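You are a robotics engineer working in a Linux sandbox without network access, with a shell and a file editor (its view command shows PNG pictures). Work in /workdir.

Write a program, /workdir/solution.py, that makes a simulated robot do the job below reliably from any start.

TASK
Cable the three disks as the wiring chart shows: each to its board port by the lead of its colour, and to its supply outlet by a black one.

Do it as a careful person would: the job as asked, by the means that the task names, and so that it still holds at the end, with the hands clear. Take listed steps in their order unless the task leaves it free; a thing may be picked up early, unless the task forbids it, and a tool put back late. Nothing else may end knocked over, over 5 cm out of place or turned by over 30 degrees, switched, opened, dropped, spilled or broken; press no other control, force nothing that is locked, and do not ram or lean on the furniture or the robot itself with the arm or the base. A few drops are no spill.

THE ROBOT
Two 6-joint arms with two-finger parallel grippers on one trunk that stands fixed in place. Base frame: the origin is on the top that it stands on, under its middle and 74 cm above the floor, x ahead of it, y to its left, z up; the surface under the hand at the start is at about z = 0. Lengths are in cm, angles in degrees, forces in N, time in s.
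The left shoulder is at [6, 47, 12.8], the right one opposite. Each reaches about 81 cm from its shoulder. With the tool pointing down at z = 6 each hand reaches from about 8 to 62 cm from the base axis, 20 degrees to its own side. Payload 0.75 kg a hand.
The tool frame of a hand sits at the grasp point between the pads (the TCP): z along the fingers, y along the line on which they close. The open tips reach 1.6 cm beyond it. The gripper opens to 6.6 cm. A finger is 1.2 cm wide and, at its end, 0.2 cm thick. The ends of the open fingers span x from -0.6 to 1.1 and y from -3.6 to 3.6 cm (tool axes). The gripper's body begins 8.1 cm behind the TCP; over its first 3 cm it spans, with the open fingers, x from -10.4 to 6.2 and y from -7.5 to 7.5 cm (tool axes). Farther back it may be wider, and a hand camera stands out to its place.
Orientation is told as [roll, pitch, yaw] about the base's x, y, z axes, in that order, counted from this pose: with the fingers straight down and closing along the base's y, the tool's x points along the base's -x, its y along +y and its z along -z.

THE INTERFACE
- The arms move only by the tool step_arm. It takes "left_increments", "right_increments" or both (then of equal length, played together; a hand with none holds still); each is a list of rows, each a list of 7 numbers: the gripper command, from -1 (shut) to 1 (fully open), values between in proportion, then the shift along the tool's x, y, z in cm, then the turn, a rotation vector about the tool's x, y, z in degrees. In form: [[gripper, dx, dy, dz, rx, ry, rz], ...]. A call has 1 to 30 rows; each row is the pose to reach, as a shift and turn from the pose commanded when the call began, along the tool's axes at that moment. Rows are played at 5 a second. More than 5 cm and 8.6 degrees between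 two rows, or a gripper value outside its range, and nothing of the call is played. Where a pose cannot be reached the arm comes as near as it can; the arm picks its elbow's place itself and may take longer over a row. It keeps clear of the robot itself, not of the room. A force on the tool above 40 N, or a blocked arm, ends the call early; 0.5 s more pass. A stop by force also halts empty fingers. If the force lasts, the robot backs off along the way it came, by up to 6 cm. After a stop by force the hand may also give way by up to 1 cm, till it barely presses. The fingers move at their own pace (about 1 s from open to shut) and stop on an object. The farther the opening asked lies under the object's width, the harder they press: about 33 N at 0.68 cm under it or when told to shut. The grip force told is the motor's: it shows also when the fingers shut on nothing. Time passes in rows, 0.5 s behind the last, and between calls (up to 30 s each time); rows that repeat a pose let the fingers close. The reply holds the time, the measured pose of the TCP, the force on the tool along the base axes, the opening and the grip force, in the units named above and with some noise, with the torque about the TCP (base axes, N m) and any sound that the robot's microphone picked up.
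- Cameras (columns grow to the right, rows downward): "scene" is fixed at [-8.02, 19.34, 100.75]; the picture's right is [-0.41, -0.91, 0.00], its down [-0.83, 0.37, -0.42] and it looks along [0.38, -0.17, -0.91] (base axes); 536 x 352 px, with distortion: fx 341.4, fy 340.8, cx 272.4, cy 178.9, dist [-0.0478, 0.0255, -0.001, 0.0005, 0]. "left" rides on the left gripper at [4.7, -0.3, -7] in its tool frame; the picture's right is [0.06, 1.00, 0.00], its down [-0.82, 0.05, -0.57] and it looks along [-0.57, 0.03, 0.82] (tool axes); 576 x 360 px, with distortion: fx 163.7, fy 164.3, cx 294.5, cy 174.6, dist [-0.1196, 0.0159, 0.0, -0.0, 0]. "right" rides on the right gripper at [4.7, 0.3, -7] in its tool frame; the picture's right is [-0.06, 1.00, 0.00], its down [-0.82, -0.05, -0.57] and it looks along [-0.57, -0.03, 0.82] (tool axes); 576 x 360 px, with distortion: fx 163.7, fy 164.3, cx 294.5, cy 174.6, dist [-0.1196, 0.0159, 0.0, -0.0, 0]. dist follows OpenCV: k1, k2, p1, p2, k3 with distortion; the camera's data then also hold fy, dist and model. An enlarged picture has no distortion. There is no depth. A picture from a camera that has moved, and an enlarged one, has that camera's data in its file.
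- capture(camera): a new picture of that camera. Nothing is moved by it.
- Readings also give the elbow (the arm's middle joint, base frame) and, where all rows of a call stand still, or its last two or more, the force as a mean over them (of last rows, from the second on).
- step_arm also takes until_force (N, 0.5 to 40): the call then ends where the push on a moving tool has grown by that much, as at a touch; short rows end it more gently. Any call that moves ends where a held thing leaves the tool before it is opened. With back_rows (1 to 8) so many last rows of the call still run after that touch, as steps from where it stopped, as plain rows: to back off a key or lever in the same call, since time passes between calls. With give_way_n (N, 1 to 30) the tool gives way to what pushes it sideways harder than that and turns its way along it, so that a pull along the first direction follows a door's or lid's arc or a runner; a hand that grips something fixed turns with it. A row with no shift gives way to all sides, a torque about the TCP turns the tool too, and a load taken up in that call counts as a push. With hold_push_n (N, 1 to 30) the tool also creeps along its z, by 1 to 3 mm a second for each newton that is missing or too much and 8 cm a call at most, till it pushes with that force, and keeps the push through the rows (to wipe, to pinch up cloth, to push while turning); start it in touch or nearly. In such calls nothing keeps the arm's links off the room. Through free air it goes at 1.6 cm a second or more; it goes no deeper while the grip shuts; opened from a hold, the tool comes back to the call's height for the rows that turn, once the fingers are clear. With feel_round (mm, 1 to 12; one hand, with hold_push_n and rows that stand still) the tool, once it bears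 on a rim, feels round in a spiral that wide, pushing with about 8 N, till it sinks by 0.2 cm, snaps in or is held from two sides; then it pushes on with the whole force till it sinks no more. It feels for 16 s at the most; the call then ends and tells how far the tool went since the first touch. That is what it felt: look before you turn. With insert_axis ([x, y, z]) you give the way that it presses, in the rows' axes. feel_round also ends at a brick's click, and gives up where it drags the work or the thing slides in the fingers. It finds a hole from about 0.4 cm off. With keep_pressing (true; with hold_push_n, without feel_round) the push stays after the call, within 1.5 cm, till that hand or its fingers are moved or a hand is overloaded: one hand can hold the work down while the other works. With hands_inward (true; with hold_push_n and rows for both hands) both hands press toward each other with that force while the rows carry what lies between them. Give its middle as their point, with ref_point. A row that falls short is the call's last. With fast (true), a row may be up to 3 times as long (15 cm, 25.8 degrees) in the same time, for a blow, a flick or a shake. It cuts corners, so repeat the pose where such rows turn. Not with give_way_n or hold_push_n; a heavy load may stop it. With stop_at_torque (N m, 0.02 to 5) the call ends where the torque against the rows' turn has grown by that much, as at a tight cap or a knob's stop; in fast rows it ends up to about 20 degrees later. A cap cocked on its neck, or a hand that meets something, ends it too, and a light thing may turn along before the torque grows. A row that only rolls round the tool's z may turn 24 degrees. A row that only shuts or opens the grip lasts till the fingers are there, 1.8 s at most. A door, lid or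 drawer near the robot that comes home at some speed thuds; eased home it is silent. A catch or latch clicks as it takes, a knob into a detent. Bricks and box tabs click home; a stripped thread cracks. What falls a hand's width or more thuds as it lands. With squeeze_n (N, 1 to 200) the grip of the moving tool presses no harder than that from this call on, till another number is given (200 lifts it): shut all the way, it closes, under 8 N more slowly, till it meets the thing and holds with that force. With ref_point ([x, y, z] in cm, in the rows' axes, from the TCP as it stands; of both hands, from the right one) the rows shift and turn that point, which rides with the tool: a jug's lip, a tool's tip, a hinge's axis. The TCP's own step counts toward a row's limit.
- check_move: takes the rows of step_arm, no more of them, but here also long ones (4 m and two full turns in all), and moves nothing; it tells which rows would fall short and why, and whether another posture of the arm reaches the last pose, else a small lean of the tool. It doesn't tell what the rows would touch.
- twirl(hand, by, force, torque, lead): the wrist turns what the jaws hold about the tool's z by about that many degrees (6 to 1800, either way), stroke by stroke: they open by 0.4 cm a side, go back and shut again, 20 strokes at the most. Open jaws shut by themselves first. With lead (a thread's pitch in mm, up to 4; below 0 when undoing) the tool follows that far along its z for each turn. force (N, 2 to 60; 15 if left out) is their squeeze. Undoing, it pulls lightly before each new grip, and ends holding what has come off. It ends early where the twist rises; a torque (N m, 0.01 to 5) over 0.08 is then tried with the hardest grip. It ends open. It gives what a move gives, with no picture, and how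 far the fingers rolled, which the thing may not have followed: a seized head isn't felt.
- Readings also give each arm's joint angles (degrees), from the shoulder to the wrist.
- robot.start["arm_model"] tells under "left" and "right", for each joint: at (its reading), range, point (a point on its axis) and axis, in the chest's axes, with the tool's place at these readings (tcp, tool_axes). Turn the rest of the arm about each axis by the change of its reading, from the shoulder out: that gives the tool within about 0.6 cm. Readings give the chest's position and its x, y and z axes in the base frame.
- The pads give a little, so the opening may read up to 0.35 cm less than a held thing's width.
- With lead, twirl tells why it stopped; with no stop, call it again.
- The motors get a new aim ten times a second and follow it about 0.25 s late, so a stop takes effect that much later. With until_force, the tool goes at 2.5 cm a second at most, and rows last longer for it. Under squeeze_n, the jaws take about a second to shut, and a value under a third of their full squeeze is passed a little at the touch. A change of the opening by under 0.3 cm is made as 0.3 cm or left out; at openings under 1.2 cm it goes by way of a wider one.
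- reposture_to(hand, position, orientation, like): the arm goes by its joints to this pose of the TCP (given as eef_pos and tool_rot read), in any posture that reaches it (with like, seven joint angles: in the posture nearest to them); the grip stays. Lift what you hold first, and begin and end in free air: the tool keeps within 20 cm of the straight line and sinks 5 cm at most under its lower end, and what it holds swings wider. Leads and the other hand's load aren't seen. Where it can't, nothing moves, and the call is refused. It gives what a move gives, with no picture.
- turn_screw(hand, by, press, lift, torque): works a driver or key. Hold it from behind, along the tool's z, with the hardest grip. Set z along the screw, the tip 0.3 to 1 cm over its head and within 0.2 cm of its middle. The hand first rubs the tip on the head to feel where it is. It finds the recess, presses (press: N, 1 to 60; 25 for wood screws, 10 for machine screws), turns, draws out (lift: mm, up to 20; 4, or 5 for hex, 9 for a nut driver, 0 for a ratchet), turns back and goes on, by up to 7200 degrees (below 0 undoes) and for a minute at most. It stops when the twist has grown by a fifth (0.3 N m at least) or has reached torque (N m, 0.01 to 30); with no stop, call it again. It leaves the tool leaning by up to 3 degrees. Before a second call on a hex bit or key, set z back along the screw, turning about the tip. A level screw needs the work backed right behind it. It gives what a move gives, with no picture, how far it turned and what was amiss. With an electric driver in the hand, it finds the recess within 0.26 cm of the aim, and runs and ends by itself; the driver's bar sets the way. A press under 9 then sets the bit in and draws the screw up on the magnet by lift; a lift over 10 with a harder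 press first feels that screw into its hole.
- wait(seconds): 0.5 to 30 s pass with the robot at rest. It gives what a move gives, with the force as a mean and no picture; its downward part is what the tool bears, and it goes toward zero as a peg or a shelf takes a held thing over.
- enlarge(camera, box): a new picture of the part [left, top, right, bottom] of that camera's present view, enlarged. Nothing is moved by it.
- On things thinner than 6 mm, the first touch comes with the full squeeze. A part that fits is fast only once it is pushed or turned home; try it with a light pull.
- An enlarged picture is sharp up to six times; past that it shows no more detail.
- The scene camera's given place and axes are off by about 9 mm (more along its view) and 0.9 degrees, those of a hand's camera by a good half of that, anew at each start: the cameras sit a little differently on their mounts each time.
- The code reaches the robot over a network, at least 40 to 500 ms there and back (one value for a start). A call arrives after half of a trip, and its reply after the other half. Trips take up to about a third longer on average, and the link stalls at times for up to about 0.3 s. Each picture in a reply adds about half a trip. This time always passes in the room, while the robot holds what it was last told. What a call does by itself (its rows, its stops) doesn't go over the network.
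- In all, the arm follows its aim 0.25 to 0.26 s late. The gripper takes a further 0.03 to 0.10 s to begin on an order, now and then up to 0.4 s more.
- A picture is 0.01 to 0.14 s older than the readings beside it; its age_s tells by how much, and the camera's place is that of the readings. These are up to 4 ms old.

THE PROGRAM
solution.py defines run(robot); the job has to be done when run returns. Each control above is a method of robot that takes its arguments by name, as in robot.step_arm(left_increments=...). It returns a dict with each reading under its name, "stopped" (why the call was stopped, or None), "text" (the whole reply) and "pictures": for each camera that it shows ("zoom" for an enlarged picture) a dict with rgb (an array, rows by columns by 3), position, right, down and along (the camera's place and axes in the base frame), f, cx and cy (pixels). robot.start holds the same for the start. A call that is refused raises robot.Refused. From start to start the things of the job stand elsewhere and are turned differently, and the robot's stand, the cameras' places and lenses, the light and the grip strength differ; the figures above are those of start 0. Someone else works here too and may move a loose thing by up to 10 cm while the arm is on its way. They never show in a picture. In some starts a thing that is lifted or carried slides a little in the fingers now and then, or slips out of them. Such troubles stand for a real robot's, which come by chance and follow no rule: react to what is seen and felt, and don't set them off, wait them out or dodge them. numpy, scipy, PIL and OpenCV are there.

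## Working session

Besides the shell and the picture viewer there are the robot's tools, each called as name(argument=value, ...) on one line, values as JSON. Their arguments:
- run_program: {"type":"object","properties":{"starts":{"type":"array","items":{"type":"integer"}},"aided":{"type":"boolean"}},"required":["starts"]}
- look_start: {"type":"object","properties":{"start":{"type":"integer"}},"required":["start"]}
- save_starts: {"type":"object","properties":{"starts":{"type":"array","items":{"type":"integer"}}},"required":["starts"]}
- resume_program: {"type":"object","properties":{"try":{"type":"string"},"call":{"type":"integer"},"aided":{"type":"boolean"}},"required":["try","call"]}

Start 0 reads:
t: 0.0
left_eef_pos: [30.47, 18.22, 27.15]
left_tool_rot: [0.5, 0.4, -0.1]
left_contact_force: [-0.8, 0.8, 0.4]
left_torque: [0.05, 0.03, 0.0]
left_gripper_width: 6.6
left_grasp_force: 0.0
left_joint angles: [49.6, 4.7, 0.0, 75.9, 0.0, 100.0, 49.5]
left_elbow: [11.51, 40.63, 42.2]
right_eef_pos: [32.68, -13.57, 23.46]
right_tool_rot: [-0.6, 0.6, 0.1]
right_contact_force: [0.3, -0.4, -0.2]
right_torque: [0.0, 0.01, -0.02]
right_gripper_width: 6.6
right_grasp_force: 0.2
right_joint angles: [51.4, 14.5, 0.0, 69.7, 0.2, 96.7, 51.3]
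right_elbow: [14.3, -36.61, 40.41]
chest position: [-0.0, -0.01, 12.8]
chest axes: [[1.0, -0.0004, 0.0], [0.0004, 1.0, 0.0], [0.0, 0.0, 1.0]]
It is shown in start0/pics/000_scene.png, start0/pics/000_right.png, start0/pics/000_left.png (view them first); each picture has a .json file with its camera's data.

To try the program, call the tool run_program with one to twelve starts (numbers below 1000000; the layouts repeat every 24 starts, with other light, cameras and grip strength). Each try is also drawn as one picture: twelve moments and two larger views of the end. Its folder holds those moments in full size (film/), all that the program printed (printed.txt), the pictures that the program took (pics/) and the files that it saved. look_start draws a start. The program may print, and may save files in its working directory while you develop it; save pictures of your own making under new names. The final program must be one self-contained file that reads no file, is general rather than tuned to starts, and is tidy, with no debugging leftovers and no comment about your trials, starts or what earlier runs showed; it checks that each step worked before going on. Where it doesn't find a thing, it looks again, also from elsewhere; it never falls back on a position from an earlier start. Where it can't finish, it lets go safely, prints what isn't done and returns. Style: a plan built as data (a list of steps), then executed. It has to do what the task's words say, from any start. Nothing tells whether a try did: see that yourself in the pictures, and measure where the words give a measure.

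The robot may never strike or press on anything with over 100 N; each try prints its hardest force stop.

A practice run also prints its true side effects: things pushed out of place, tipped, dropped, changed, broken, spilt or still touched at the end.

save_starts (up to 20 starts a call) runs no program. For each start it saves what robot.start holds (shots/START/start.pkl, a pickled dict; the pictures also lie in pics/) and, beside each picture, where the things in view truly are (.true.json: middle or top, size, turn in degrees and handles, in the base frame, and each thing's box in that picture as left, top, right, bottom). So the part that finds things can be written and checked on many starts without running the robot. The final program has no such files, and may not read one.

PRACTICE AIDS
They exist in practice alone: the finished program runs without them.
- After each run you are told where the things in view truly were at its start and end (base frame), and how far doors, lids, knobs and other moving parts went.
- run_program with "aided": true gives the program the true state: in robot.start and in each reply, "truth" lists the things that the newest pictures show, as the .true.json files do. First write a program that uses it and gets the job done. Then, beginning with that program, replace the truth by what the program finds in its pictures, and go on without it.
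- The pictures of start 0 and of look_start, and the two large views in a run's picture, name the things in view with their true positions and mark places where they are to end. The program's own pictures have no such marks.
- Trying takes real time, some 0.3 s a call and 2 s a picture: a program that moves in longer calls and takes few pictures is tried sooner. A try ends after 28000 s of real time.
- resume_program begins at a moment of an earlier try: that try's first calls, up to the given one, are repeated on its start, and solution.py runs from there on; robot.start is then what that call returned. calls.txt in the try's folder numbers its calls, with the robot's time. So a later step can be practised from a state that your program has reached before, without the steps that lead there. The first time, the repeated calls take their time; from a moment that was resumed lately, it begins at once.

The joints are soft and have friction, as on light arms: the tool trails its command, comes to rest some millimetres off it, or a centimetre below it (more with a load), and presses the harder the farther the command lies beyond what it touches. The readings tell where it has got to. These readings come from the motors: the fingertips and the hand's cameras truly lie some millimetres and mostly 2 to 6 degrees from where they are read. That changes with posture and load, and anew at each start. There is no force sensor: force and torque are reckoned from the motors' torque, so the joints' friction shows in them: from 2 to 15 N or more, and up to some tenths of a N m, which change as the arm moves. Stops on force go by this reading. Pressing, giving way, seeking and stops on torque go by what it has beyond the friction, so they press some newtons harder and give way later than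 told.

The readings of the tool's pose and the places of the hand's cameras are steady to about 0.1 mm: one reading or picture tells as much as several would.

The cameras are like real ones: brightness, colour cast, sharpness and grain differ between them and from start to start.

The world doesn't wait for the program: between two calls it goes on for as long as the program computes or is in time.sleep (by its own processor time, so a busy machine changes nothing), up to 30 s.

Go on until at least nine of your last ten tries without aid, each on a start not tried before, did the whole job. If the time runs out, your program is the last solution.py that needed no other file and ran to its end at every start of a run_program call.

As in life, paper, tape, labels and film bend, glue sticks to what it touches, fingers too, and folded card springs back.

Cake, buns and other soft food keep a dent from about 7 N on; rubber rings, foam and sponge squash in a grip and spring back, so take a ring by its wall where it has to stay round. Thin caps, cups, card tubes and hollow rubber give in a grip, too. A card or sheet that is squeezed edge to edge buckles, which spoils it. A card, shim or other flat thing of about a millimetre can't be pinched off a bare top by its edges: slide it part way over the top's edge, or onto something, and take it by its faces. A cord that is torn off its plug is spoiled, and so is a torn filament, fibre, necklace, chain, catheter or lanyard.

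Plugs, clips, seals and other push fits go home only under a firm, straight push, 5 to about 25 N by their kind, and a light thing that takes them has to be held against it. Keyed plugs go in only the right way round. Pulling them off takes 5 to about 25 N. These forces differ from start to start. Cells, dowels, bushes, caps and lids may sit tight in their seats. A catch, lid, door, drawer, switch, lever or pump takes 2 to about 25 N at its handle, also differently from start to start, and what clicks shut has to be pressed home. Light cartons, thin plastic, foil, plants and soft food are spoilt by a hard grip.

```bash
cd /workdir; ls -laR . | head -50; for f in start0/pics/*.json; do echo $f; cat $f; echo; done; nproc; python3 -V; pip list 2>/dev/null
```

```text
.:
total 16
drwxr-xr-x  4 agent agent 4096 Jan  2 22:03 .
drwxr-xr-x 22 root  root  4096 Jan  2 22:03 ..
drwxr-xr-x  2 agent agent 4096 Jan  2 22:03 pics
drwxr-xr-x  3 agent agent 4096 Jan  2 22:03 start0

./pics:
total 8
drwxr-xr-x 2 agent agent 4096 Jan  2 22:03 .
drwxr-xr-x 4 agent agent 4096 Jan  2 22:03 ..

./start0:
total 12
drwxr-xr-x 3 agent agent 4096 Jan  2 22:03 .
drwxr-xr-x 4 agent agent 4096 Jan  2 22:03 ..
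drwxr-xr-x 2 agent agent 4096 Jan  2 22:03 pics

./start0/pics:
total 840
drwxr-xr-x 2 agent agent   4096 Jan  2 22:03 .
drwxr-xr-x 3 agent agent   4096 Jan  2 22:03 ..
-rw-r--r-- 1 agent agent    264 Jan  1  1970 000_left.json
-rw-r--r-- 1 agent agent 257392 Jan  1  1970 000_left.png
-rw-r--r-- 1 agent agent    269 Jan  1  1970 000_right.json
-rw-r--r-- 1 agent agent 302038 Jan  1  1970 000_right.png
-rw-r--r-- 1 agent agent    273 Jan  1  1970 000_scene.json
-rw-r--r-- 1 agent agent 278358 Jan  1  1970 000_scene.png
start0/pics/000_left.json
{"position": [25.7, 17.9, 34.08], "right": [-0.0581, 0.9983, 0.0093], "down": [0.821, 0.0425, 0.5694], "along": [0.568, 0.0408, -0.8221], "f": 163.7, "cx": 294.5, "cy": 174.6, "fy": 164.3, "dist": [-0.1196, 0.0159, 0.0, -0.0, 0], "model": "radial", "age_s": 0.053}
start0/pics/000_right.json
{"position": [28.04, -13.08, 30.5], "right": [0.0594, 0.9982, -0.0106], "down": [0.8231, -0.043, 0.5663], "along": [0.5648, -0.0423, -0.8242], "f": 163.7, "cx": 294.5, "cy": 174.6, "fy": 164.3, "dist": [-0.1196, 0.0159, 0.0, -0.0, 0], "model": "radial", "age_s": 0.046}
start0/pics/000_scene.json
{"position": [-8.02, 19.34, 100.75], "right": [-0.4118, -0.9113, 0.0], "down": [-0.828, 0.3742, -0.4176], "along": [0.3806, -0.172, -0.9086], "f": 341.4, "cx": 272.4, "cy": 178.9, "fy": 340.8, "dist": [-0.0478, 0.0255, -0.001, 0.0005, 0], "model": "radial", "age_s": 0.048}
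2
Python 3.13.15
```

View /workdir/start0/pics/000_scene.png

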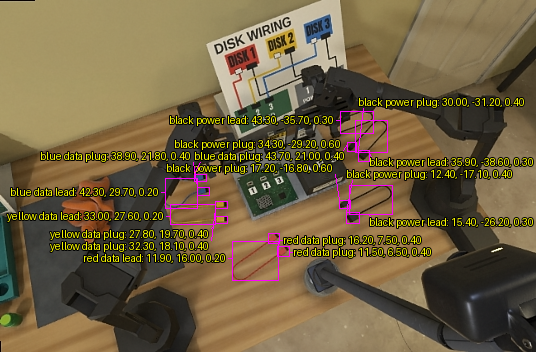

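View /workdir/start0/pics/000_right.png

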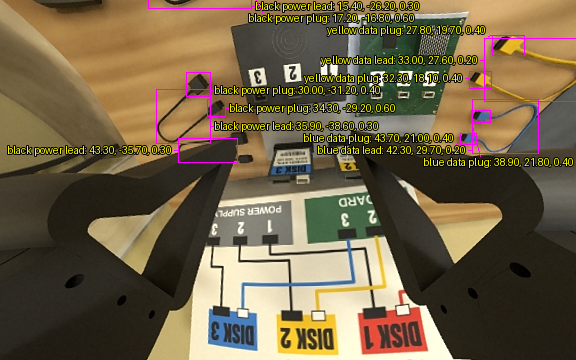

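View /workdir/start0/pics/000_left.png

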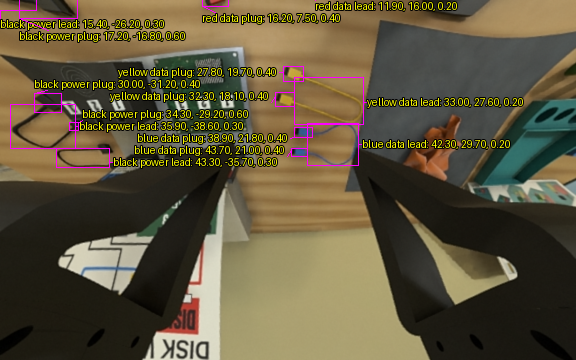

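save_starts(starts=[0,1,2,3,4,5,6,7,8,9,10,11])

```text
shots/0: start.pkl, pics/000_scene.true.json, pics/000_right.true.json, pics/000_left.true.json
shots/1: start.pkl, pics/000_scene.true.json, pics/000_right.true.json, pics/000_left.true.json
shots/2: start.pkl, pics/000_scene.true.json, pics/000_right.true.json, pics/000_left.true.json
shots/3: start.pkl, pics/000_scene.true.json, pics/000_right.true.json, pics/000_left.true.json
shots/4: start.pkl, pics/000_scene.true.json, pics/000_right.true.json, pics/000_left.true.json
shots/5: start.pkl, pics/000_scene.true.json, pics/000_right.true.json, pics/000_left.true.json
shots/6: start.pkl, pics/000_scene.true.json, pics/000_right.true.json, pics/000_left.true.json
shots/7: start.pkl, pics/000_scene.true.json, pics/000_right.true.json, pics/000_left.true.json
shots/8: start.pkl, pics/000_scene.true.json, pics/000_right.true.json, pics/000_left.true.json
shots/9: start.pkl, pics/000_scene.true.json, pics/000_right.true.json, pics/000_left.true.json
shots/10: start.pkl, pics/000_scene.true.json, pics/000_right.true.json, pics/000_left.true.json
shots/11: start.pkl, pics/000_scene.true.json, pics/000_right.true.json, pics/000_left.true.json
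```

look_start(start=1)

```text
t: 0.0
left_eef_pos: [32.38, 14.5, 23.52]
left_tool_rot: [0.6, 0.4, -0.1]
left_contact_force: [-0.7, 0.1, 0.2]
left_torque: [-0.01, 0.02, 0.0]
left_gripper_width: 6.6
left_grasp_force: 0.0
left_joint angles: [51.0, 12.3, 0.0, 72.6, -0.1, 95.9, 50.9]
left_elbow: [13.69, 37.5, 40.79]
right_eef_pos: [32.95, -13.07, 23.5]
right_tool_rot: [-0.6, 0.5, 0.0]
right_contact_force: [0.3, -0.3, -0.6]
right_torque: [0.0, 0.03, 0.0]
right_gripper_width: 6.6
right_grasp_force: 0.1
right_joint angles: [51.5, 15.6, 0.0, 67.9, 0.0, 97.3, 51.5]
right_elbow: [14.6, -36.19, 40.11]
chest position: [-0.02, -0.01, 12.8]
chest axes: [[1.0, -0.0004, 0.0], [0.0004, 1.0, 0.0], [0.0, 0.0, 1.0]]
pictures: runs/002_start1/pics/000_scene.png, runs/002_start1/pics/000_right.png, runs/002_start1/pics/000_left.png
```

```bash
cd /workdir; ls -R shots/0; cat shots/0/pics/000_scene.true.json; echo; python3 -c "
import pickle
s=pickle.load(open('shots/0/start.pkl','rb'))
for k,v in s.items():
    if k=='pictures':
        for c,p in v.items(): print(c,{a:(b if a!='rgb' else b.shape) for a,b in p.items()})
    else: print(k,v)
"; python3 -c "
import cv2,scipy,numpy,PIL; print(cv2.__version__,scipy.__version__,numpy.__version__,PIL.__version__)
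try:
    import torch; print('torch')
except Exception as e: print(e)
try:
    import matplotlib; print('mpl')
except Exception as e: print(e)
"; which gcc g++ cc; free -g
```

```text
shots/0:
pics
start.pkl

shots/0/pics:
000_left.json
000_left.png
000_left.true.json
000_right.json
000_right.png
000_right.true.json
000_scene.json
000_scene.png
000_scene.true.json
{"time_s": 0.0, "things": [{"name": "red data lead", "centre": [11.9, 16.0, 0.2], "corners": [[11.1, 8.3, 0.4], [15.8, 9.3, 0.4], [12.2, 22.2, 0.2], [9.0, 21.5, 0.2]], "top_z": 0.5, "box": [232, 241, 278, 280]}, {"name": "red data plug", "centre": [11.5, 6.5, 0.4], "size": [0.8, 1.6, 3.0], "yaw": 102.0, "tilt": 90, "foot_top_z": [0.0, 0.9], "box": [277, 246, 289, 256]}, {"name": "red data plug", "centre": [16.2, 7.5, 0.4], "size": [0.8, 1.6, 3.0], "yaw": 102.0, "tilt": 90, "foot_top_z": [0.0, 0.9], "box": [268, 233, 279, 243]}, {"name": "black power lead", "centre": [15.4, -26.2, 0.3], "corners": [[14.1, -32.3, 0.2], [17.4, -32.1, 0.2], [17.3, -18.6, 0.6], [12.5, -18.9, 0.4]], "top_z": 0.6, "box": [349, 185, 392, 214]}, {"name": "black power plug", "centre": [12.4, -17.1, 0.4], "size": [0.8, 2.5, 3.0], "yaw": -86.0, "tilt": 90, "foot_top_z": [0.0, 0.9], "box": [346, 212, 359, 223]}, {"name": "black power plug", "centre": [17.2, -16.8, 0.6], "size": [1.1, 1.6, 3.0], "yaw": -86.0, "tilt": 90, "foot_top_z": [0.0, 1.1], "box": [339, 200, 350, 208]}, {"name": "yellow data lead", "centre": [33.0, 27.6, 0.2], "corners": [[32.9, 19.8, 0.4], [36.6, 32.8, 0.2], [33.5, 33.8, 0.2], [28.4, 21.4, 0.4]], "top_z": 0.5, "box": [170, 204, 215, 224]}, {"name": "yellow data plug", "centre": [27.8, 19.7, 0.4], "size": [0.8, 1.6, 3.0], "yaw": 71.0, "tilt": 90, "foot_top_z": [0.0, 0.9], "box": [215, 216, 227, 223]}, {"name": "yellow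 data plug", "centre": [32.3, 18.1, 0.4], "size": [0.8, 1.6, 3.0], "yaw": 71.0, "tilt": 90, "foot_top_z": [0.0, 0.9], "box": [215, 201, 227, 208]}, {"name": "black power lead", "centre": [35.9, -38.6, 0.3], "corners": [[36.9, -44.8, 0.2], [39.9, -43.4, 0.2], [35.1, -30.8, 0.6], [30.7, -32.8, 0.4]], "top_z": 0.6, "box": [355, 120, 387, 152]}, {"name": "black power plug", "centre": [30.0, -31.2, 0.4], "size": [0.8, 2.5, 3.0], "yaw": -66.0, "tilt": 90, "foot_top_z": [0.0, 0.9], "box": [358, 150, 369, 161]}, {"name": "black power plug", "centre": [34.3, -29.2, 0.6], "size": [1.1, 1.6, 3.0], "yaw": -66.0, "tilt": 90, "foot_top_z": [0.0, 1.1], "box": [347, 142, 356, 151]}, {"name": "blue data lead", "centre": [42.3, 29.7, 0.2], "corners": [[43.9, 22.8, 0.4], [46.9, 32.7, 0.2], [38.7, 33.4, 0.2], [39.2, 23.5, 0.4]], "top_z": 0.5, "box": [165, 178, 197, 208]}, {"name": "blue data plug", "centre": [38.9, 21.8, 0.4], "size": [0.8, 1.6, 3.0], "yaw": 96.0, "tilt": 90, "foot_top_z": [0.0, 0.9], "box": [197, 187, 209, 195]}, {"name": "blue data plug", "centre": [43.7, 21.0, 0.4], "size": [0.8, 1.6, 3.0], "yaw": 71.0, "tilt": 90, "foot_top_z": [0.0, 0.9], "box": [194, 174, 206, 181]}, {"name": "black power lead", "centre": [43.3, -35.7, 0.3], "corners": [[41.7, -41.7, 0.2], [45.0, -41.7, 0.2], [45.7, -28.3, 0.6], [40.9, -28.3, 0.4]], "top_z": 0.6, "box": [340, 111, 373, 133]}]}
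stopped None
text t: 0.0
left_eef_pos: [30.47, 18.22, 27.15]
left_tool_rot: [0.5, 0.4, -0.1]
left_contact_force: [-0.8, 0.8, 0.4]
left_torque: [0.05, 0.03, 0.0]
left_gripper_width: 6.6
left_grasp_force: 0.0
left_joint angles: [49.6, 4.7, 0.0, 75.9, 0.0, 100.0, 49.5]
left_elbow: [11.51, 40.63, 42.2]
right_eef_pos: [32.68, -13.57, 23.46]
right_tool_rot: [-0.6, 0.6, 0.1]
right_contact_force: [0.3, -0.4, -0.2]
right_torque: [0.0, 0.01, -0.02]
right_gripper_width: 6.6
right_grasp_force: 0.2
right_joint angles: [51.4, 14.5, 0.0, 69.7, 0.2, 96.7, 51.3]
right_elbow: [14.3, -36.61, 40.41]
chest position: [-0.0, -0.01, 12.8]
chest axes: [[1.0, -0.0004, 0.0], [0.0004, 1.0, 0.0], [0.0, 0.0, 1.0]]
t 0.0
left_eef_pos [30.47, 18.22, 27.15]
left_tool_rot [0.5, 0.4, -0.1]
left_contact_force [-0.8, 0.8, 0.4]
left_torque [0.05, 0.03, 0.0]
left_gripper_width 6.6
left_grasp_force 0.0
left_joint angles [49.6, 4.7, 0.0, 75.9, 0.0, 100.0, 49.5]
left_elbow [11.51, 40.63, 42.2]
right_eef_pos [32.68, -13.57, 23.46]
right_tool_rot [-0.6, 0.6, 0.1]
right_contact_force [0.3, -0.4, -0.2]
right_torque [0.0, 0.01, -0.02]
right_gripper_width 6.6
right_grasp_force 0.2
right_joint angles [51.4, 14.5, 0.0, 69.7, 0.2, 96.7, 51.3]
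right_elbow [14.3, -36.61, 40.41]
chest position [-0.0, -0.01, 12.8]
chest axes [[1.0, -0.0004, 0.0], [0.0004, 1.0, 0.0], [0.0, 0.0, 1.0]]
scene {'position': array([ -8.02,  19.34, 100.75]), 'right': array([-0.4118, -0.9113,  0.    ]), 'down': array([-0.828 ,  0.3742, -0.4176]), 'along': array([ 0.3806, -0.172 , -0.9086]), 'f': 341.4, 'cx': 272.4, 'cy': 178.9, 'fy': 340.8, 'dist': array([-0.0478,  0.0255, -0.001 ,  0.0005,  0.    ]), 'model': 'radial', 'age_s': 0.048, 'rgb': (352, 536, 3)}
right {'position': array([ 28.04, -13.08,  30.5 ]), 'right': array([ 0.0594,  0.9982, -0.0106]), 'down': array([ 0.8231, -0.043 ,  0.5663]), 'along': array([ 0.5648, -0.0423, -0.8242]), 'f': 163.7, 'cx': 294.5, 'cy': 174.6, 'fy': 164.3, 'dist': array([-0.1196,  0.0159,  0.    , -0.    ,  0.    ]), 'model': 'radial', 'age_s': 0.046, 'rgb': (360, 576, 3)}
left {'position': array([25.7 , 17.9 , 34.08]), 'right': array([-0.0581,  0.9983,  0.0093]), 'down': array([0.821 , 0.0425, 0.5694]), 'along': array([ 0.568 ,  0.0408, -0.8221]), 'f': 163.7, 'cx': 294.5, 'cy': 174.6, 'fy': 164.3, 'dist': array([-0.1196,  0.0159,  0.    , -0.    ,  0.    ]), 'model': 'radial', 'age_s': 0.053, 'rgb': (360, 576, 3)}
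arm_model {'left': {'at': [49.63, 4.69, 0.0, 75.93, 0.03, 100.05, 49.52], 'range': [[-175.0, 175.0], [-104.0, 70.0], [0.0, 0.0], [2.0, 178.0], [-175.0, 175.0], [-105.0, 126.0], [-175.0, 175.0]], 'point': [[6.0, 47.0, -4.8], [6.0, 47.0, 0.0], [6.0, 47.0, 0.0], [11.43, 40.61, 29.42], [24.22, 25.57, 32.67], [30.61, 18.06, 34.3], [30.52, 18.15, 23.83]], 'axis': [[0.0, 0.0, -1.0], [0.7619, 0.6477, 0.0], [0.0, 0.0, 0.0], [0.7619, 0.6477, 0.0], [-0.6391, 0.7517, -0.1629], [0.7619, 0.6477, -0.0005], [0.008, -0.0086, 0.9999]], 'slides': [False, False, False, False, False, False, False], 'tcp': [30.45, 18.23, 14.33], 'tool_axes': [[-1.0, 0.0011, 0.0072], [0.0012, 1.0, 0.0086], [-0.0072, 0.0086, -0.9999]]}, 'right': {'at': [51.36, 14.46, 0.0, 69.67, 0.17, 96.74, 51.25], 'range': [[-175.0, 175.0], [-104.0, 70.0], [0.0, 0.0], [2.0, 178.0], [-175.0, 175.0], [-105.0, 126.0], [-175.0, 175.0]], 'point': [[6.0, -47.0, -4.8], [6.0, -47.0, 0.0], [6.0, -47.0, 0.0], [14.28, -36.64, 27.57], [26.7, -21.1, 29.61], [32.91, -13.33, 30.63], [32.79, -13.44, 20.16]], 'axis': [[0.0, 0.0, 1.0], [-0.7811, 0.6244, 0.0], [0.0, 0.0, 0.0], [-0.7811, 0.6244, 0.0], [0.6211, 0.777, 0.1022], [-0.7813, 0.6242, 0.003], [-0.0119, -0.0101, -0.9999]], 'slides': [False, False, False, False, False, False, False], 'tcp': [32.68, -13.54, 10.66], 'tool_axes': [[-0.9999, -0.0014, 0.0111], [-0.0015, 0.9999, -0.0101], [-0.0111, -0.0101, -0.9999]]}}
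4.12.0 1.16.1 2.3.5 12.3.0
No module named 'torch'
No module named 'matplotlib'
               total        used        free      shared  buff/cache   available
Mem:               3           0           3           0           0           3
Swap:              0           0           0which: no gcc in (/usr/local/sbin:/usr/local/bin:/usr/sbin:/usr/bin:/sbin:/bin)
which: no g++ in (/usr/local/sbin:/usr/local/bin:/usr/sbin:/usr/bin:/sbin:/bin)
which: no cc in (/usr/local/sbin:/usr/local/bin:/usr/sbin:/usr/bin:/sbin:/bin)
```

```bash
cd /workdir; mkdir -p v; python3 -c "
import cv2,numpy as np
ims=[cv2.imread(f'shots/{i}/pics/000_scene.png') for i in range(12)]
print([i.shape for i in ims])
ims=[cv2.resize(i,(536,352)) for i in ims]
cv2.imwrite('v/a.png',np.vstack([np.hstack(ims[i*3:i*3+3]) for i in range(4)]))
"
```

```text
[(352, 536, 3), (352, 536, 3), (352, 536, 3), (352, 536, 3), (352, 536, 3), (352, 536, 3), (352, 536, 3), (352, 536, 3), (352, 536, 3), (352, 536, 3), (352, 536, 3), (352, 536, 3)]
```

View /workdir/v/a.png

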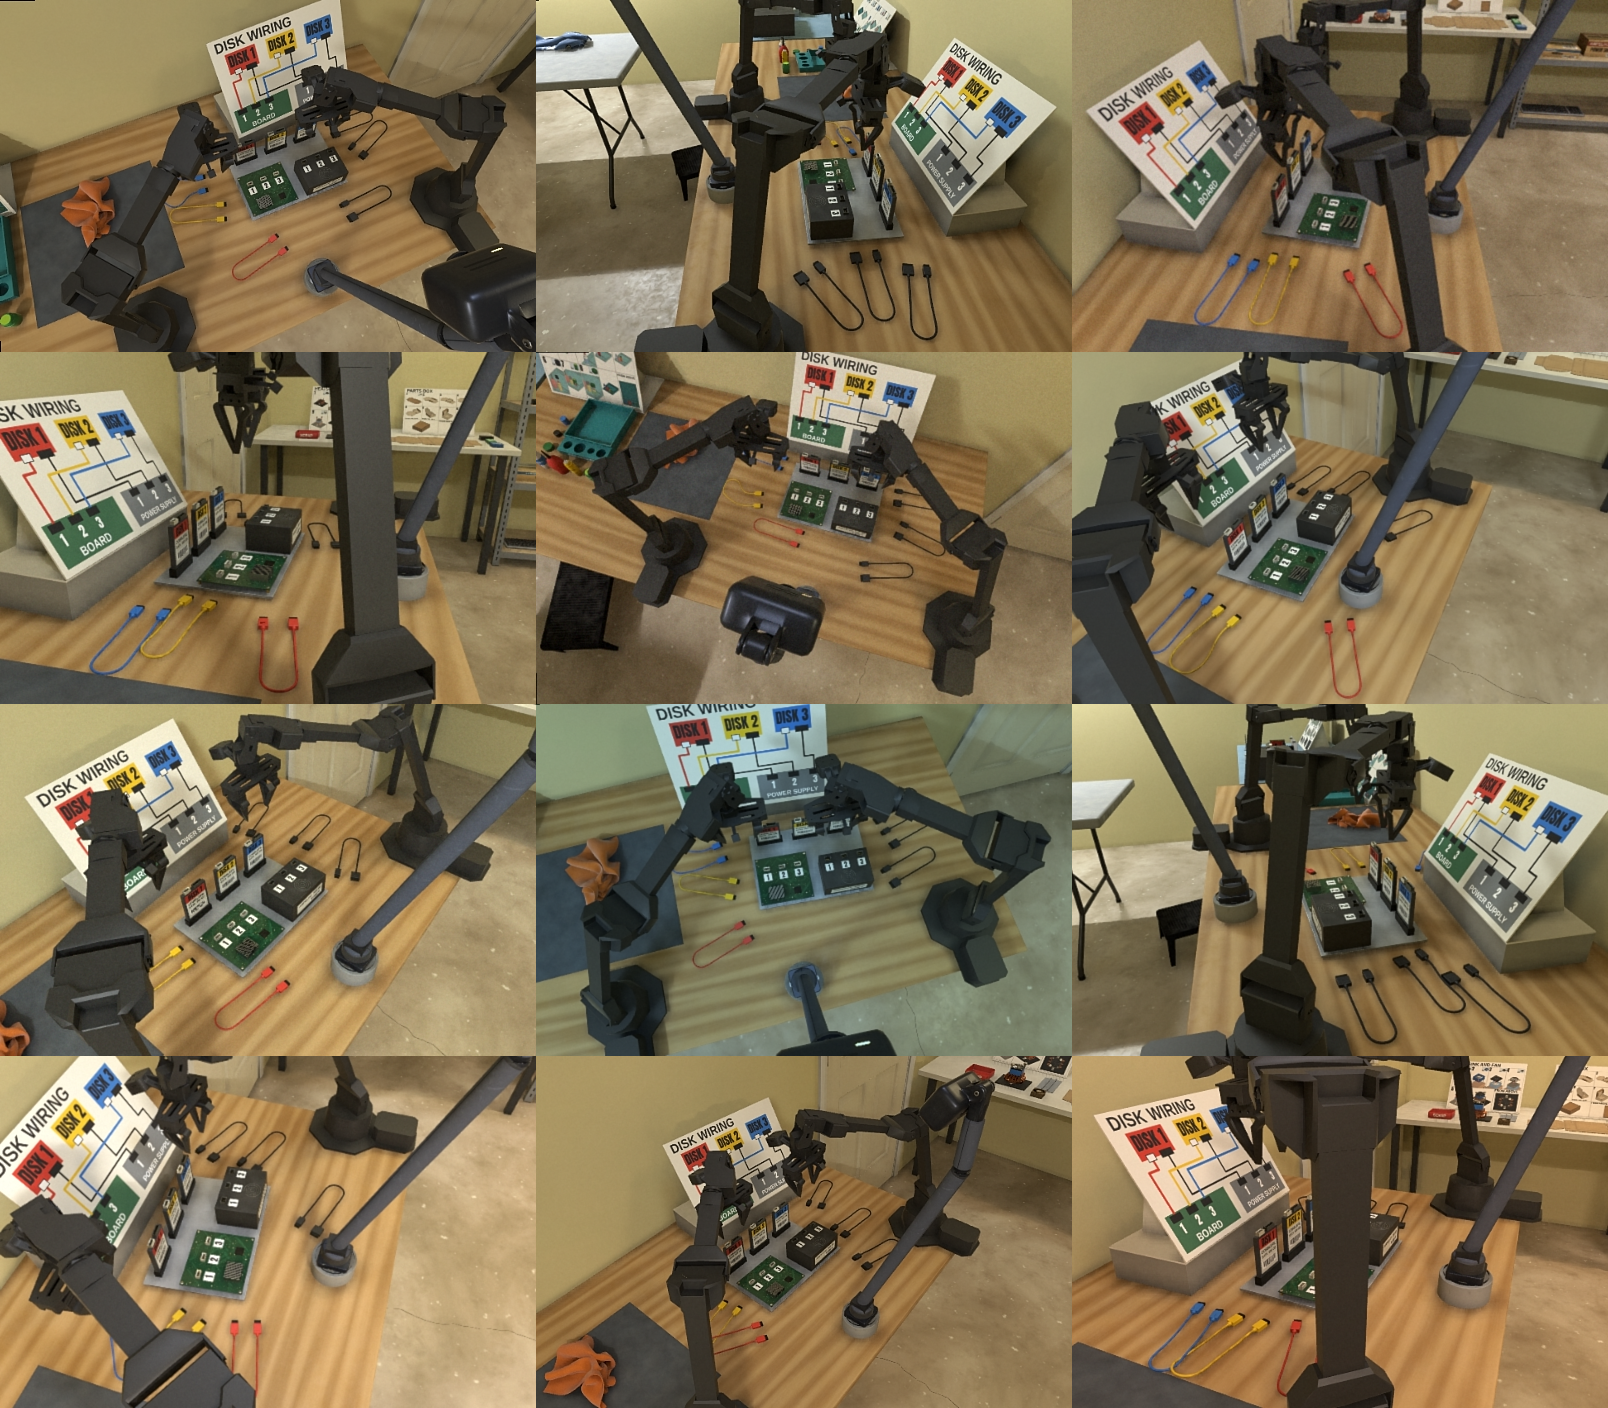

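save_starts(starts=[12,13,14,15,16,17,18,19,20,21,22,23])

```text
shots/12: start.pkl, pics/000_scene.true.json, pics/000_right.true.json, pics/000_left.true.json
shots/13: start.pkl, pics/000_scene.true.json, pics/000_right.true.json, pics/000_left.true.json
shots/14: start.pkl, pics/000_scene.true.json, pics/000_right.true.json, pics/000_left.true.json
shots/15: start.pkl, pics/000_scene.true.json, pics/000_right.true.json, pics/000_left.true.json
shots/16: start.pkl, pics/000_scene.true.json, pics/000_right.true.json, pics/000_left.true.json
shots/17: start.pkl, pics/000_scene.true.json, pics/000_right.true.json, pics/000_left.true.json
shots/18: start.pkl, pics/000_scene.true.json, pics/000_right.true.json, pics/000_left.true.json
shots/19: start.pkl, pics/000_scene.true.json, pics/000_right.true.json, pics/000_left.true.json
shots/20: start.pkl, pics/000_scene.true.json, pics/000_right.true.json, pics/000_left.true.json
shots/21: start.pkl, pics/000_scene.true.json, pics/000_right.true.json, pics/000_left.true.json
shots/22: start.pkl, pics/000_scene.true.json, pics/000_right.true.json, pics/000_left.true.json
shots/23: start.pkl, pics/000_scene.true.json, pics/000_right.true.json, pics/000_left.true.json
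```

```bash
cd /workdir; python3 -c "
import cv2,numpy as np
ims=[cv2.imread(f'shots/{i}/pics/000_right.png') for i in range(12)]
cv2.imwrite('v/a.png',np.vstack([np.hstack(ims[i*3:i*3+3]) for i in range(4)]))
"
python3 -c "
import json,glob
for i in range(24):
    th={}
    for c in ['scene','left','right']:
        try:
            for t in json.load(open(f'shots/{i}/pics/000_{c}.true.json'))['things']:
                th[(t['name'],tuple(t['centre']))]=t
        except Exception as e: pass
    print(i, '; '.join(f\"{k[0].split()[0][:3]}{t['size'][0]}x{t['size'][1]} {k[1][0]},{k[1][1]} y{t['yaw']:.0f}\" for k,t in sorted(th.items()) if 'plug' in k[0]), set(k[0] for k in th if 'plug' not in k[0] and 'lead' not in k[0]))
"
```

```text
0 bla0.8x2.5 12.4,-17.1 y-86; bla1.1x1.6 17.2,-16.8 y-86; bla0.8x2.5 30.0,-31.2 y-66; bla1.1x1.6 34.3,-29.2 y-66; blu0.8x1.6 38.9,21.8 y96; blu0.8x1.6 43.7,21.0 y71; red0.8x1.6 11.5,6.5 y102; red0.8x1.6 16.2,7.5 y102; yel0.8x1.6 27.8,19.7 y71; yel0.8x1.6 32.3,18.1 y71 set()
1 bla0.8x2.5 17.2,-31.5 y-62; bla1.1x1.6 21.4,-29.2 y-62; bla0.8x2.5 30.0,-27.6 y-90; bla1.1x1.6 34.8,-27.8 y-92; blu0.8x1.6 38.7,13.7 y100; blu0.8x1.6 43.4,14.6 y101; red0.8x1.6 24.0,21.3 y113; red0.8x1.6 28.8,21.1 y89; yel0.8x1.6 33.8,19.2 y101; yel0.8x1.6 38.4,20.6 y84 set()
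2 bla0.8x2.5 18.9,-31.3 y-70; bla1.1x1.6 23.4,-29.7 y-71; bla0.8x2.5 31.4,-27.7 y-102; bla1.1x1.6 36.1,-29.0 y-104; blu0.8x1.6 40.4,19.2 y78; blu0.8x1.6 45.1,18.2 y78; red0.8x1.6 15.9,17.6 y119; red0.8x1.6 20.1,19.9 y119; yel0.8x1.6 32.0,17.3 y86; yel0.8x1.6 36.8,17.0 y86 set()
3 bla0.8x2.5 12.6,-18.0 y-76; bla1.1x1.6 17.3,-16.9 y-76; bla0.8x2.5 31.2,-27.6 y-94; bla1.1x1.6 36.0,-27.9 y-94; blu0.8x1.6 38.6,18.4 y91; blu0.8x1.6 43.4,18.5 y91; red0.8x1.6 17.3,16.6 y101; red0.8x1.6 22.0,17.5 y101; yel0.8x1.6 32.1,14.1 y84; yel0.8x1.6 36.8,13.1 y75 set()
4 bla0.8x2.5 13.1,-16.3 y-73; bla1.1x1.6 17.7,-14.9 y-73; bla0.8x2.5 30.4,-24.2 y-104; bla1.1x1.6 35.1,-25.3 y-104; blu0.8x1.6 45.1,22.6 y82; blu0.8x1.6 49.9,22.0 y82; red0.8x1.6 18.1,8.6 y85; red0.8x1.6 22.8,8.1 y85; yel0.8x1.6 28.3,24.9 y93; yel0.8x1.6 32.9,26.1 y73 set()
5 bla0.8x2.5 0.9,-19.9 y-121; bla0.8x2.5 19.8,-29.9 y-100; bla1.1x1.6 24.5,-30.8 y-100; bla0.8x2.5 32.1,-27.2 y-98; blu0.8x1.6 29.8,17.7 y94; blu0.8x1.6 34.6,18.1 y94; red0.8x1.6 -2.2,9.4 y124; red0.8x1.6 1.8,12.1 y124; yel0.8x1.6 20.5,19.8 y95; yel0.8x1.6 25.3,19.1 y81 set()
6 bla0.8x2.5 13.9,-24.5 y-66; bla1.1x1.6 18.2,-22.5 y-66; bla0.8x2.5 31.1,-26.9 y-85; bla1.1x1.6 35.9,-26.5 y-85; blu0.8x1.6 42.7,23.6 y114; blu0.8x1.6 47.1,25.5 y113; red0.8x1.6 9.3,13.6 y80; red0.8x1.6 14.0,12.7 y80; yel0.8x1.6 29.6,22.0 y82; yel0.8x1.6 34.3,21.3 y82 set()
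7 bla0.8x2.5 19.8,-32.4 y-74; bla1.1x1.6 24.4,-31.1 y-74; bla0.8x2.5 31.4,-36.4 y-75; bla1.1x1.6 36.1,-35.1 y-75; blu0.8x1.6 40.1,14.0 y98; blu0.8x1.6 44.8,14.7 y84; red0.8x1.6 15.0,11.8 y107; red0.8x1.6 19.6,13.2 y107; yel0.8x1.6 28.2,14.1 y65; yel0.8x1.6 32.6,12.1 y65 set()
8 bla0.8x2.5 18.9,-30.4 y-87; bla1.1x1.6 23.7,-30.2 y-87; bla0.8x2.5 31.4,-27.5 y104; bla1.1x1.6 36.0,-26.4 y71; blu0.8x1.6 51.0,12.2 y60; blu0.8x1.6 55.2,9.9 y60; red0.8x1.6 16.6,15.3 y114; red0.8x1.6 21.0,17.3 y114; yel0.8x1.6 31.2,17.6 y98; yel0.8x1.6 35.9,18.3 y98 set()
9 bla0.8x2.5 5.7,-8.6 y-106; bla1.1x1.6 10.3,-9.9 y-107; bla0.8x2.5 25.8,-23.5 y-108; bla1.1x1.6 30.4,-25.0 y-108; blu0.8x1.6 39.8,22.4 y130; blu0.8x1.6 43.9,25.1 y171; red0.8x1.6 11.8,18.9 y107; red0.8x1.6 16.4,20.2 y107; yel0.8x1.6 23.5,22.1 y168; yel0.8x1.6 28.5,21.0 y104 set()
10 bla0.8x2.5 10.1,-19.4 y-105; bla1.1x1.6 14.7,-20.6 y-105; bla0.8x2.5 23.7,-27.3 y-95; bla1.1x1.6 28.5,-27.7 y-95; blu0.8x1.6 49.4,10.0 y108; blu0.8x1.6 53.9,11.5 y108; red0.8x1.6 17.6,20.3 y15; red0.8x1.6 21.7,17.8 y55; yel0.8x1.6 29.5,17.5 y106; yel0.8x1.6 34.2,18.5 y139 set()
11 bla0.8x2.5 20.1,-25.7 y-83; bla1.1x1.6 24.9,-25.1 y-83; bla0.8x2.5 30.4,-24.5 y-88; bla1.1x1.6 35.2,-24.4 y-88; blu0.8x1.6 39.7,24.3 y103; blu0.8x1.6 44.2,23.8 y-85; red0.8x1.6 20.4,20.3 y107; red0.8x1.6 25.0,21.7 y106; yel0.8x1.6 30.7,23.8 y-34; yel0.8x1.6 35.6,24.0 y67 set()
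12 bla0.8x2.5 23.0,-30.7 y-109; bla1.1x1.6 27.6,-32.3 y-109; bla0.8x2.5 30.6,-27.6 y-90; bla1.1x1.6 35.0,-27.6 y-95; blu0.8x1.6 41.6,14.2 y108; blu0.8x1.6 46.2,15.7 y108; red0.8x1.6 22.2,18.8 y-58; red0.8x1.6 26.8,18.6 y91; yel0.8x1.6 31.7,18.7 y105; yel0.8x1.6 36.5,19.1 y143 set()
13 bla0.8x2.5 18.9,-32.0 y-57; bla1.1x1.6 23.0,-29.4 y-61; bla0.8x2.5 31.1,-30.8 y-90; bla1.1x1.6 35.9,-30.8 y-89; blu0.8x1.6 41.4,16.8 y74; blu0.8x1.6 46.0,15.5 y74; red0.8x1.6 19.2,17.4 y125; red0.8x1.6 23.2,20.1 y125; yel0.8x1.6 30.7,19.2 y102; yel0.8x1.6 35.3,20.6 y83 set()
14 bla0.8x2.5 11.3,-18.4 y-114; bla1.1x1.6 15.7,-20.3 y-114; bla0.8x2.5 25.7,-26.9 y-89; bla1.1x1.6 30.5,-26.8 y-89; blu0.8x1.6 32.8,26.5 y90; blu0.8x1.6 37.5,25.9 y68; red0.8x1.6 5.1,16.0 y98; red0.8x1.6 9.9,16.7 y98; yel0.8x1.6 22.1,21.1 y93; yel0.8x1.6 26.9,21.3 y93 set()
15 bla0.8x2.5 19.1,-23.3 y-96; bla1.1x1.6 23.8,-23.8 y-96; bla0.8x2.5 30.0,-23.0 y-94; bla1.1x1.6 34.8,-23.3 y-94; blu0.8x1.6 44.1,23.0 y118; blu0.8x1.6 48.4,25.3 y118; red0.8x1.6 18.8,25.5 y89; red0.8x1.6 23.3,24.0 y97; yel0.8x1.6 30.7,23.5 y112; yel0.8x1.6 35.2,25.3 y112 set()
16 bla0.8x2.5 21.2,-50.0 y-112; bla1.1x1.6 25.6,-51.8 y-112; bla0.8x2.5 31.5,-49.4 y-92; bla1.1x1.6 36.3,-49.6 y-92; blu0.8x1.6 51.4,-6.5 y90; blu0.8x1.6 56.2,-6.5 y90; red0.8x1.6 17.1,-2.7 y118; red0.8x1.6 21.4,-0.4 y118; yel0.8x1.6 31.9,-4.3 y78; yel0.8x1.6 36.6,-5.3 y78 set()
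17 bla0.8x2.5 14.8,-29.6 y-64; bla1.1x1.6 19.2,-27.5 y-64; bla0.8x2.5 31.4,-34.7 y-43; bla1.1x1.6 34.8,-31.0 y-47; blu0.8x1.6 44.1,13.7 y112; blu0.8x1.6 48.5,15.6 y112; red0.8x1.6 17.3,15.4 y76; red0.8x1.6 21.9,14.3 y76; yel0.8x1.6 26.6,15.2 y91; yel0.8x1.6 31.4,15.3 y91 set()
18 bla0.8x2.5 8.9,-19.2 y-119; bla1.1x1.6 13.1,-21.6 y-119; bla0.8x2.5 29.5,-28.1 y-117; bla1.1x1.6 33.7,-30.3 y-117; blu0.8x1.6 40.0,17.7 y85; blu0.8x1.6 44.7,17.3 y85; red0.8x1.6 9.0,12.8 y79; red0.8x1.6 13.7,11.9 y79; yel0.8x1.6 29.8,18.7 y95; yel0.8x1.6 34.4,20.2 y84 set()
19 bla0.8x2.5 8.8,-19.3 y-105; bla1.1x1.6 13.4,-20.6 y-105; bla0.8x2.5 29.5,-30.2 y-96; bla1.1x1.6 34.3,-30.7 y-96; blu0.8x1.6 38.8,19.3 y91; blu0.8x1.6 43.6,19.4 y80; red0.8x1.6 9.1,10.6 y82; red0.8x1.6 13.8,10.0 y82; yel0.8x1.6 30.5,18.7 y114; yel0.8x1.6 34.9,20.6 y114 set()
20 bla0.8x2.5 2.9,-16.7 y-106; bla1.1x1.6 7.5,-18.0 y-106; bla0.8x2.5 24.7,-24.3 y-101; bla1.1x1.6 29.4,-25.2 y-101; blu0.8x1.6 35.2,22.6 y73; blu0.8x1.6 39.8,21.2 y73; red0.8x1.6 17.6,21.2 y92; red0.8x1.6 22.4,21.4 y92; yel0.8x1.6 26.4,21.4 y90; yel0.8x1.6 31.2,21.4 y90 set()
21 bla0.8x2.5 21.2,-28.0 y-89; bla1.1x1.6 26.0,-27.9 y-89; bla0.8x2.5 31.2,-31.1 y-104; bla1.1x1.6 35.9,-32.2 y-104; blu0.8x1.6 42.3,7.1 y60; blu0.8x1.6 46.4,4.7 y60; red0.8x1.6 19.2,19.6 y92; red0.8x1.6 24.0,20.0 y77; yel0.8x1.6 30.0,15.3 y103; yel0.8x1.6 34.7,16.4 y103 set()
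22 bla0.8x2.5 21.7,-28.5 y-105; bla1.1x1.6 26.3,-29.8 y-105; bla0.8x2.5 30.4,-29.3 y-89; bla1.1x1.6 35.2,-29.2 y-89; blu0.8x1.6 39.8,17.4 y96; blu0.8x1.6 44.4,17.9 y96; red0.8x1.6 16.3,20.1 y63; red0.8x1.6 20.6,17.9 y63; yel0.8x1.6 28.9,18.4 y70; yel0.8x1.6 33.6,18.2 y78 set()
23 bla0.8x2.5 11.4,-16.8 y-61; bla1.1x1.6 15.7,-14.5 y-61; bla0.8x2.5 30.4,-24.0 y-92; bla1.1x1.6 35.2,-24.2 y-92; blu0.8x1.6 38.8,25.2 y88; blu0.8x1.6 43.4,23.9 y74; red0.8x1.6 14.0,23.5 y74; red0.8x1.6 18.6,22.1 y74; yel0.8x1.6 28.3,24.7 y85; yel0.8x1.6 33.0,24.0 y74 set()
```

View /workdir/v/a.png

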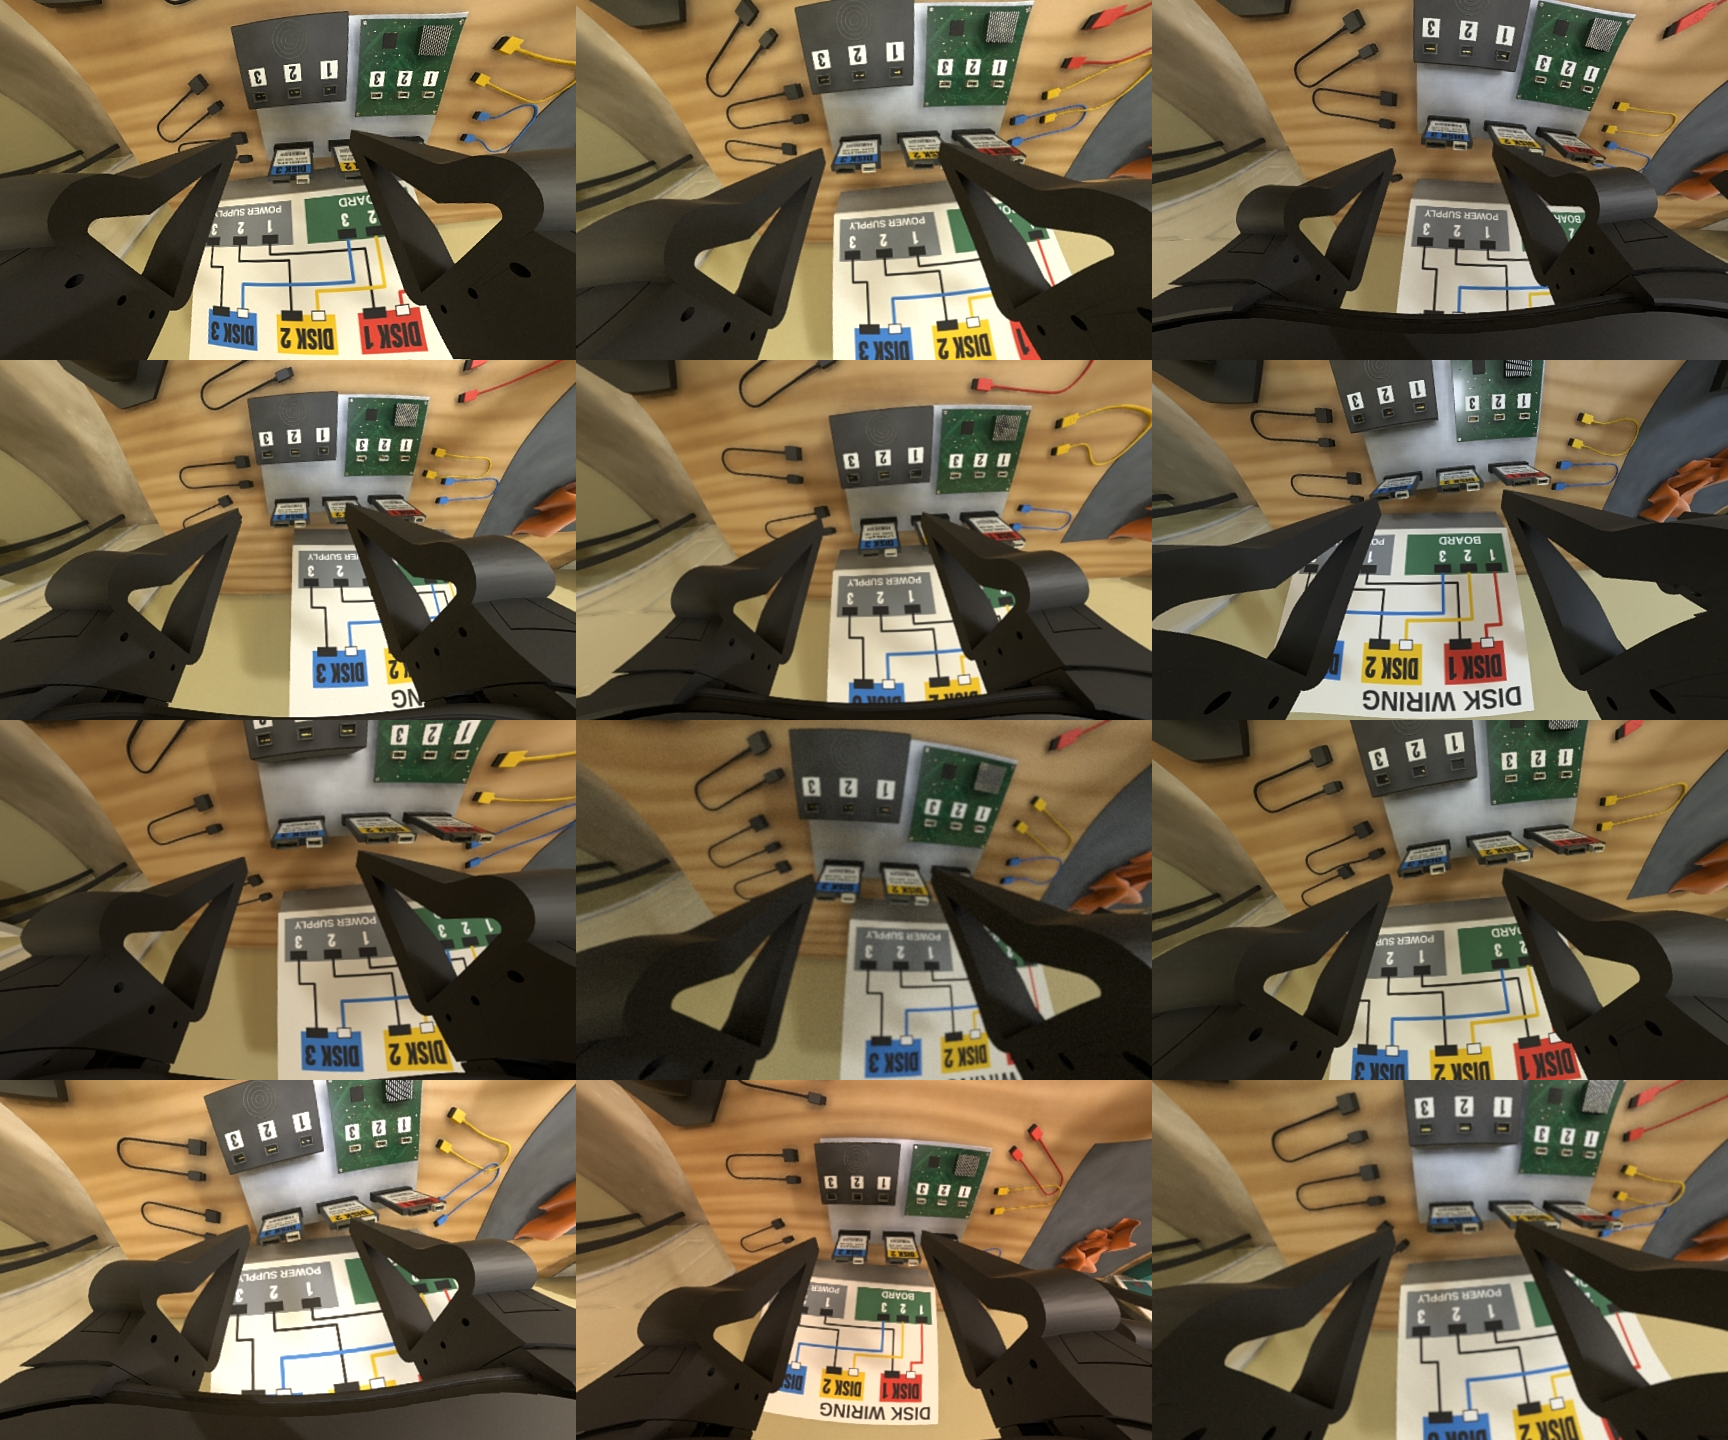

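```bash
cd /workdir; cat > lib0.py <<'EOF'
import numpy as np, cv2, pickle, math
from scipy.spatial.transform import Rotation as Rot
R0 = np.diag([-1.,1.,-1.])
def rpy2R(rpy): return Rot.from_euler('xyz', rpy, degrees=True).as_matrix() @ R0
def unit(v): v=np.asarray(v,float); return v/np.linalg.norm(v)
def frame(z,y):
    z=unit(z); y=unit(np.asarray(y,float)-z*np.dot(y,z)); return np.column_stack([np.cross(y,z),y,z])
class Arm:
    def __init__(s,robot,side):
        s.r=robot; s.side=side; s.take(robot.start); s.p=s.mp.copy(); s.R=s.mR.copy(); s.g=1.0
    def take(s,o):
        s.o=o; s.mp=np.array(o[s.side+'_eef_pos']); s.mR=rpy2R(o[s.side+'_tool_rot'])
        s.F=np.array(o[s.side+'_contact_force']); s.w=o[s.side+'_gripper_width']
    def go(s,p=None,R=None,g=None,step=3.0,deg=8.0,hold=0,**kw):
        p=s.p if p is None else np.array(p,float); R=s.R if R is None else R; g=s.g if g is None else g
        rv=Rot.from_matrix(s.R.T@R).as_rotvec(); p0,R0_=s.p.copy(),s.R.copy()
        n=max(1,math.ceil(np.linalg.norm(p-p0)/step),math.ceil(np.degrees(np.linalg.norm(rv))/deg))
        poses=[(p0+(p-p0)*k/n,R0_@Rot.from_rotvec(rv*k/n).as_matrix()) for k in range(1,n+1)]
        poses+=[poses[-1]]*hold
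        for i in range(0,len(poses),30):
            ch=poses[i:i+30]
            rows=[[g,*map(float,s.R.T@(q-s.p)),*map(float,Rot.from_matrix(s.R.T@Q).as_rotvec(degrees=True))] for q,Q in ch]
            o=s.r.step_arm(**{s.side+'_increments':rows},**kw); s.take(o); s.p,s.R=ch[-1]; s.g=g
            if o['stopped']: print('STOP',o['stopped']); break
        print(s.side,'cmd',s.p.round(2),'err',(s.mp-s.p).round(2),'rot',Rot.from_matrix(s.mR@s.R.T).as_rotvec(degrees=True).round(1),'F',s.F,'w',s.w,'t',o['t'],'J',o[s.side+'_joint angles'])
        return o
def proj(c,P):
    P=np.atleast_2d(P)-c['position']; z=P@c['along']; x=P@c['right']/z; y=P@c['down']/z
    if c.get('dist') is not None:
        k=c['dist']; r2=x*x+y*y; f=1+k[0]*r2+k[1]*r2*r2+k[4]*r2**3; x,y=x*f,y*f
    return np.column_stack([c['f']*x+c['cx'],c.get('fy',c['f'])*y+c['cy']])
EOF
cat lib0.py > solution.py; cat >> solution.py <<'EOF'
import time
def run(robot):
    L,R=Arm(robot,'left'),Arm(robot,'right')
    t=time.time()
    for box in ([230,50,350,125],[350,50,470,125],[250,125,370,200],[160,65,260,135],[460,25,560,100]):
        o=robot.enlarge(camera='right',box=box)
        z=o['pictures']['zoom']; print({k:(v if k!='rgb' else v.shape) for k,v in z.items()},time.time()-t)
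    print(o['text']); print(list(o.keys()))
    o=R.go([34,-8,14],rpy2R([0,0,0]))
    print(o['text']); print(list(o.keys()), list(o['pictures'].keys()),time.time()-t)
    o=robot.capture(camera='right'); print(time.time()-t)
    o=robot.enlarge(camera='right',box=[0,0,576,360])
    o=robot.enlarge(camera='right',box=[200,0,400,150])
    print(o['text'])
EOF
```

```text
(no output)
```

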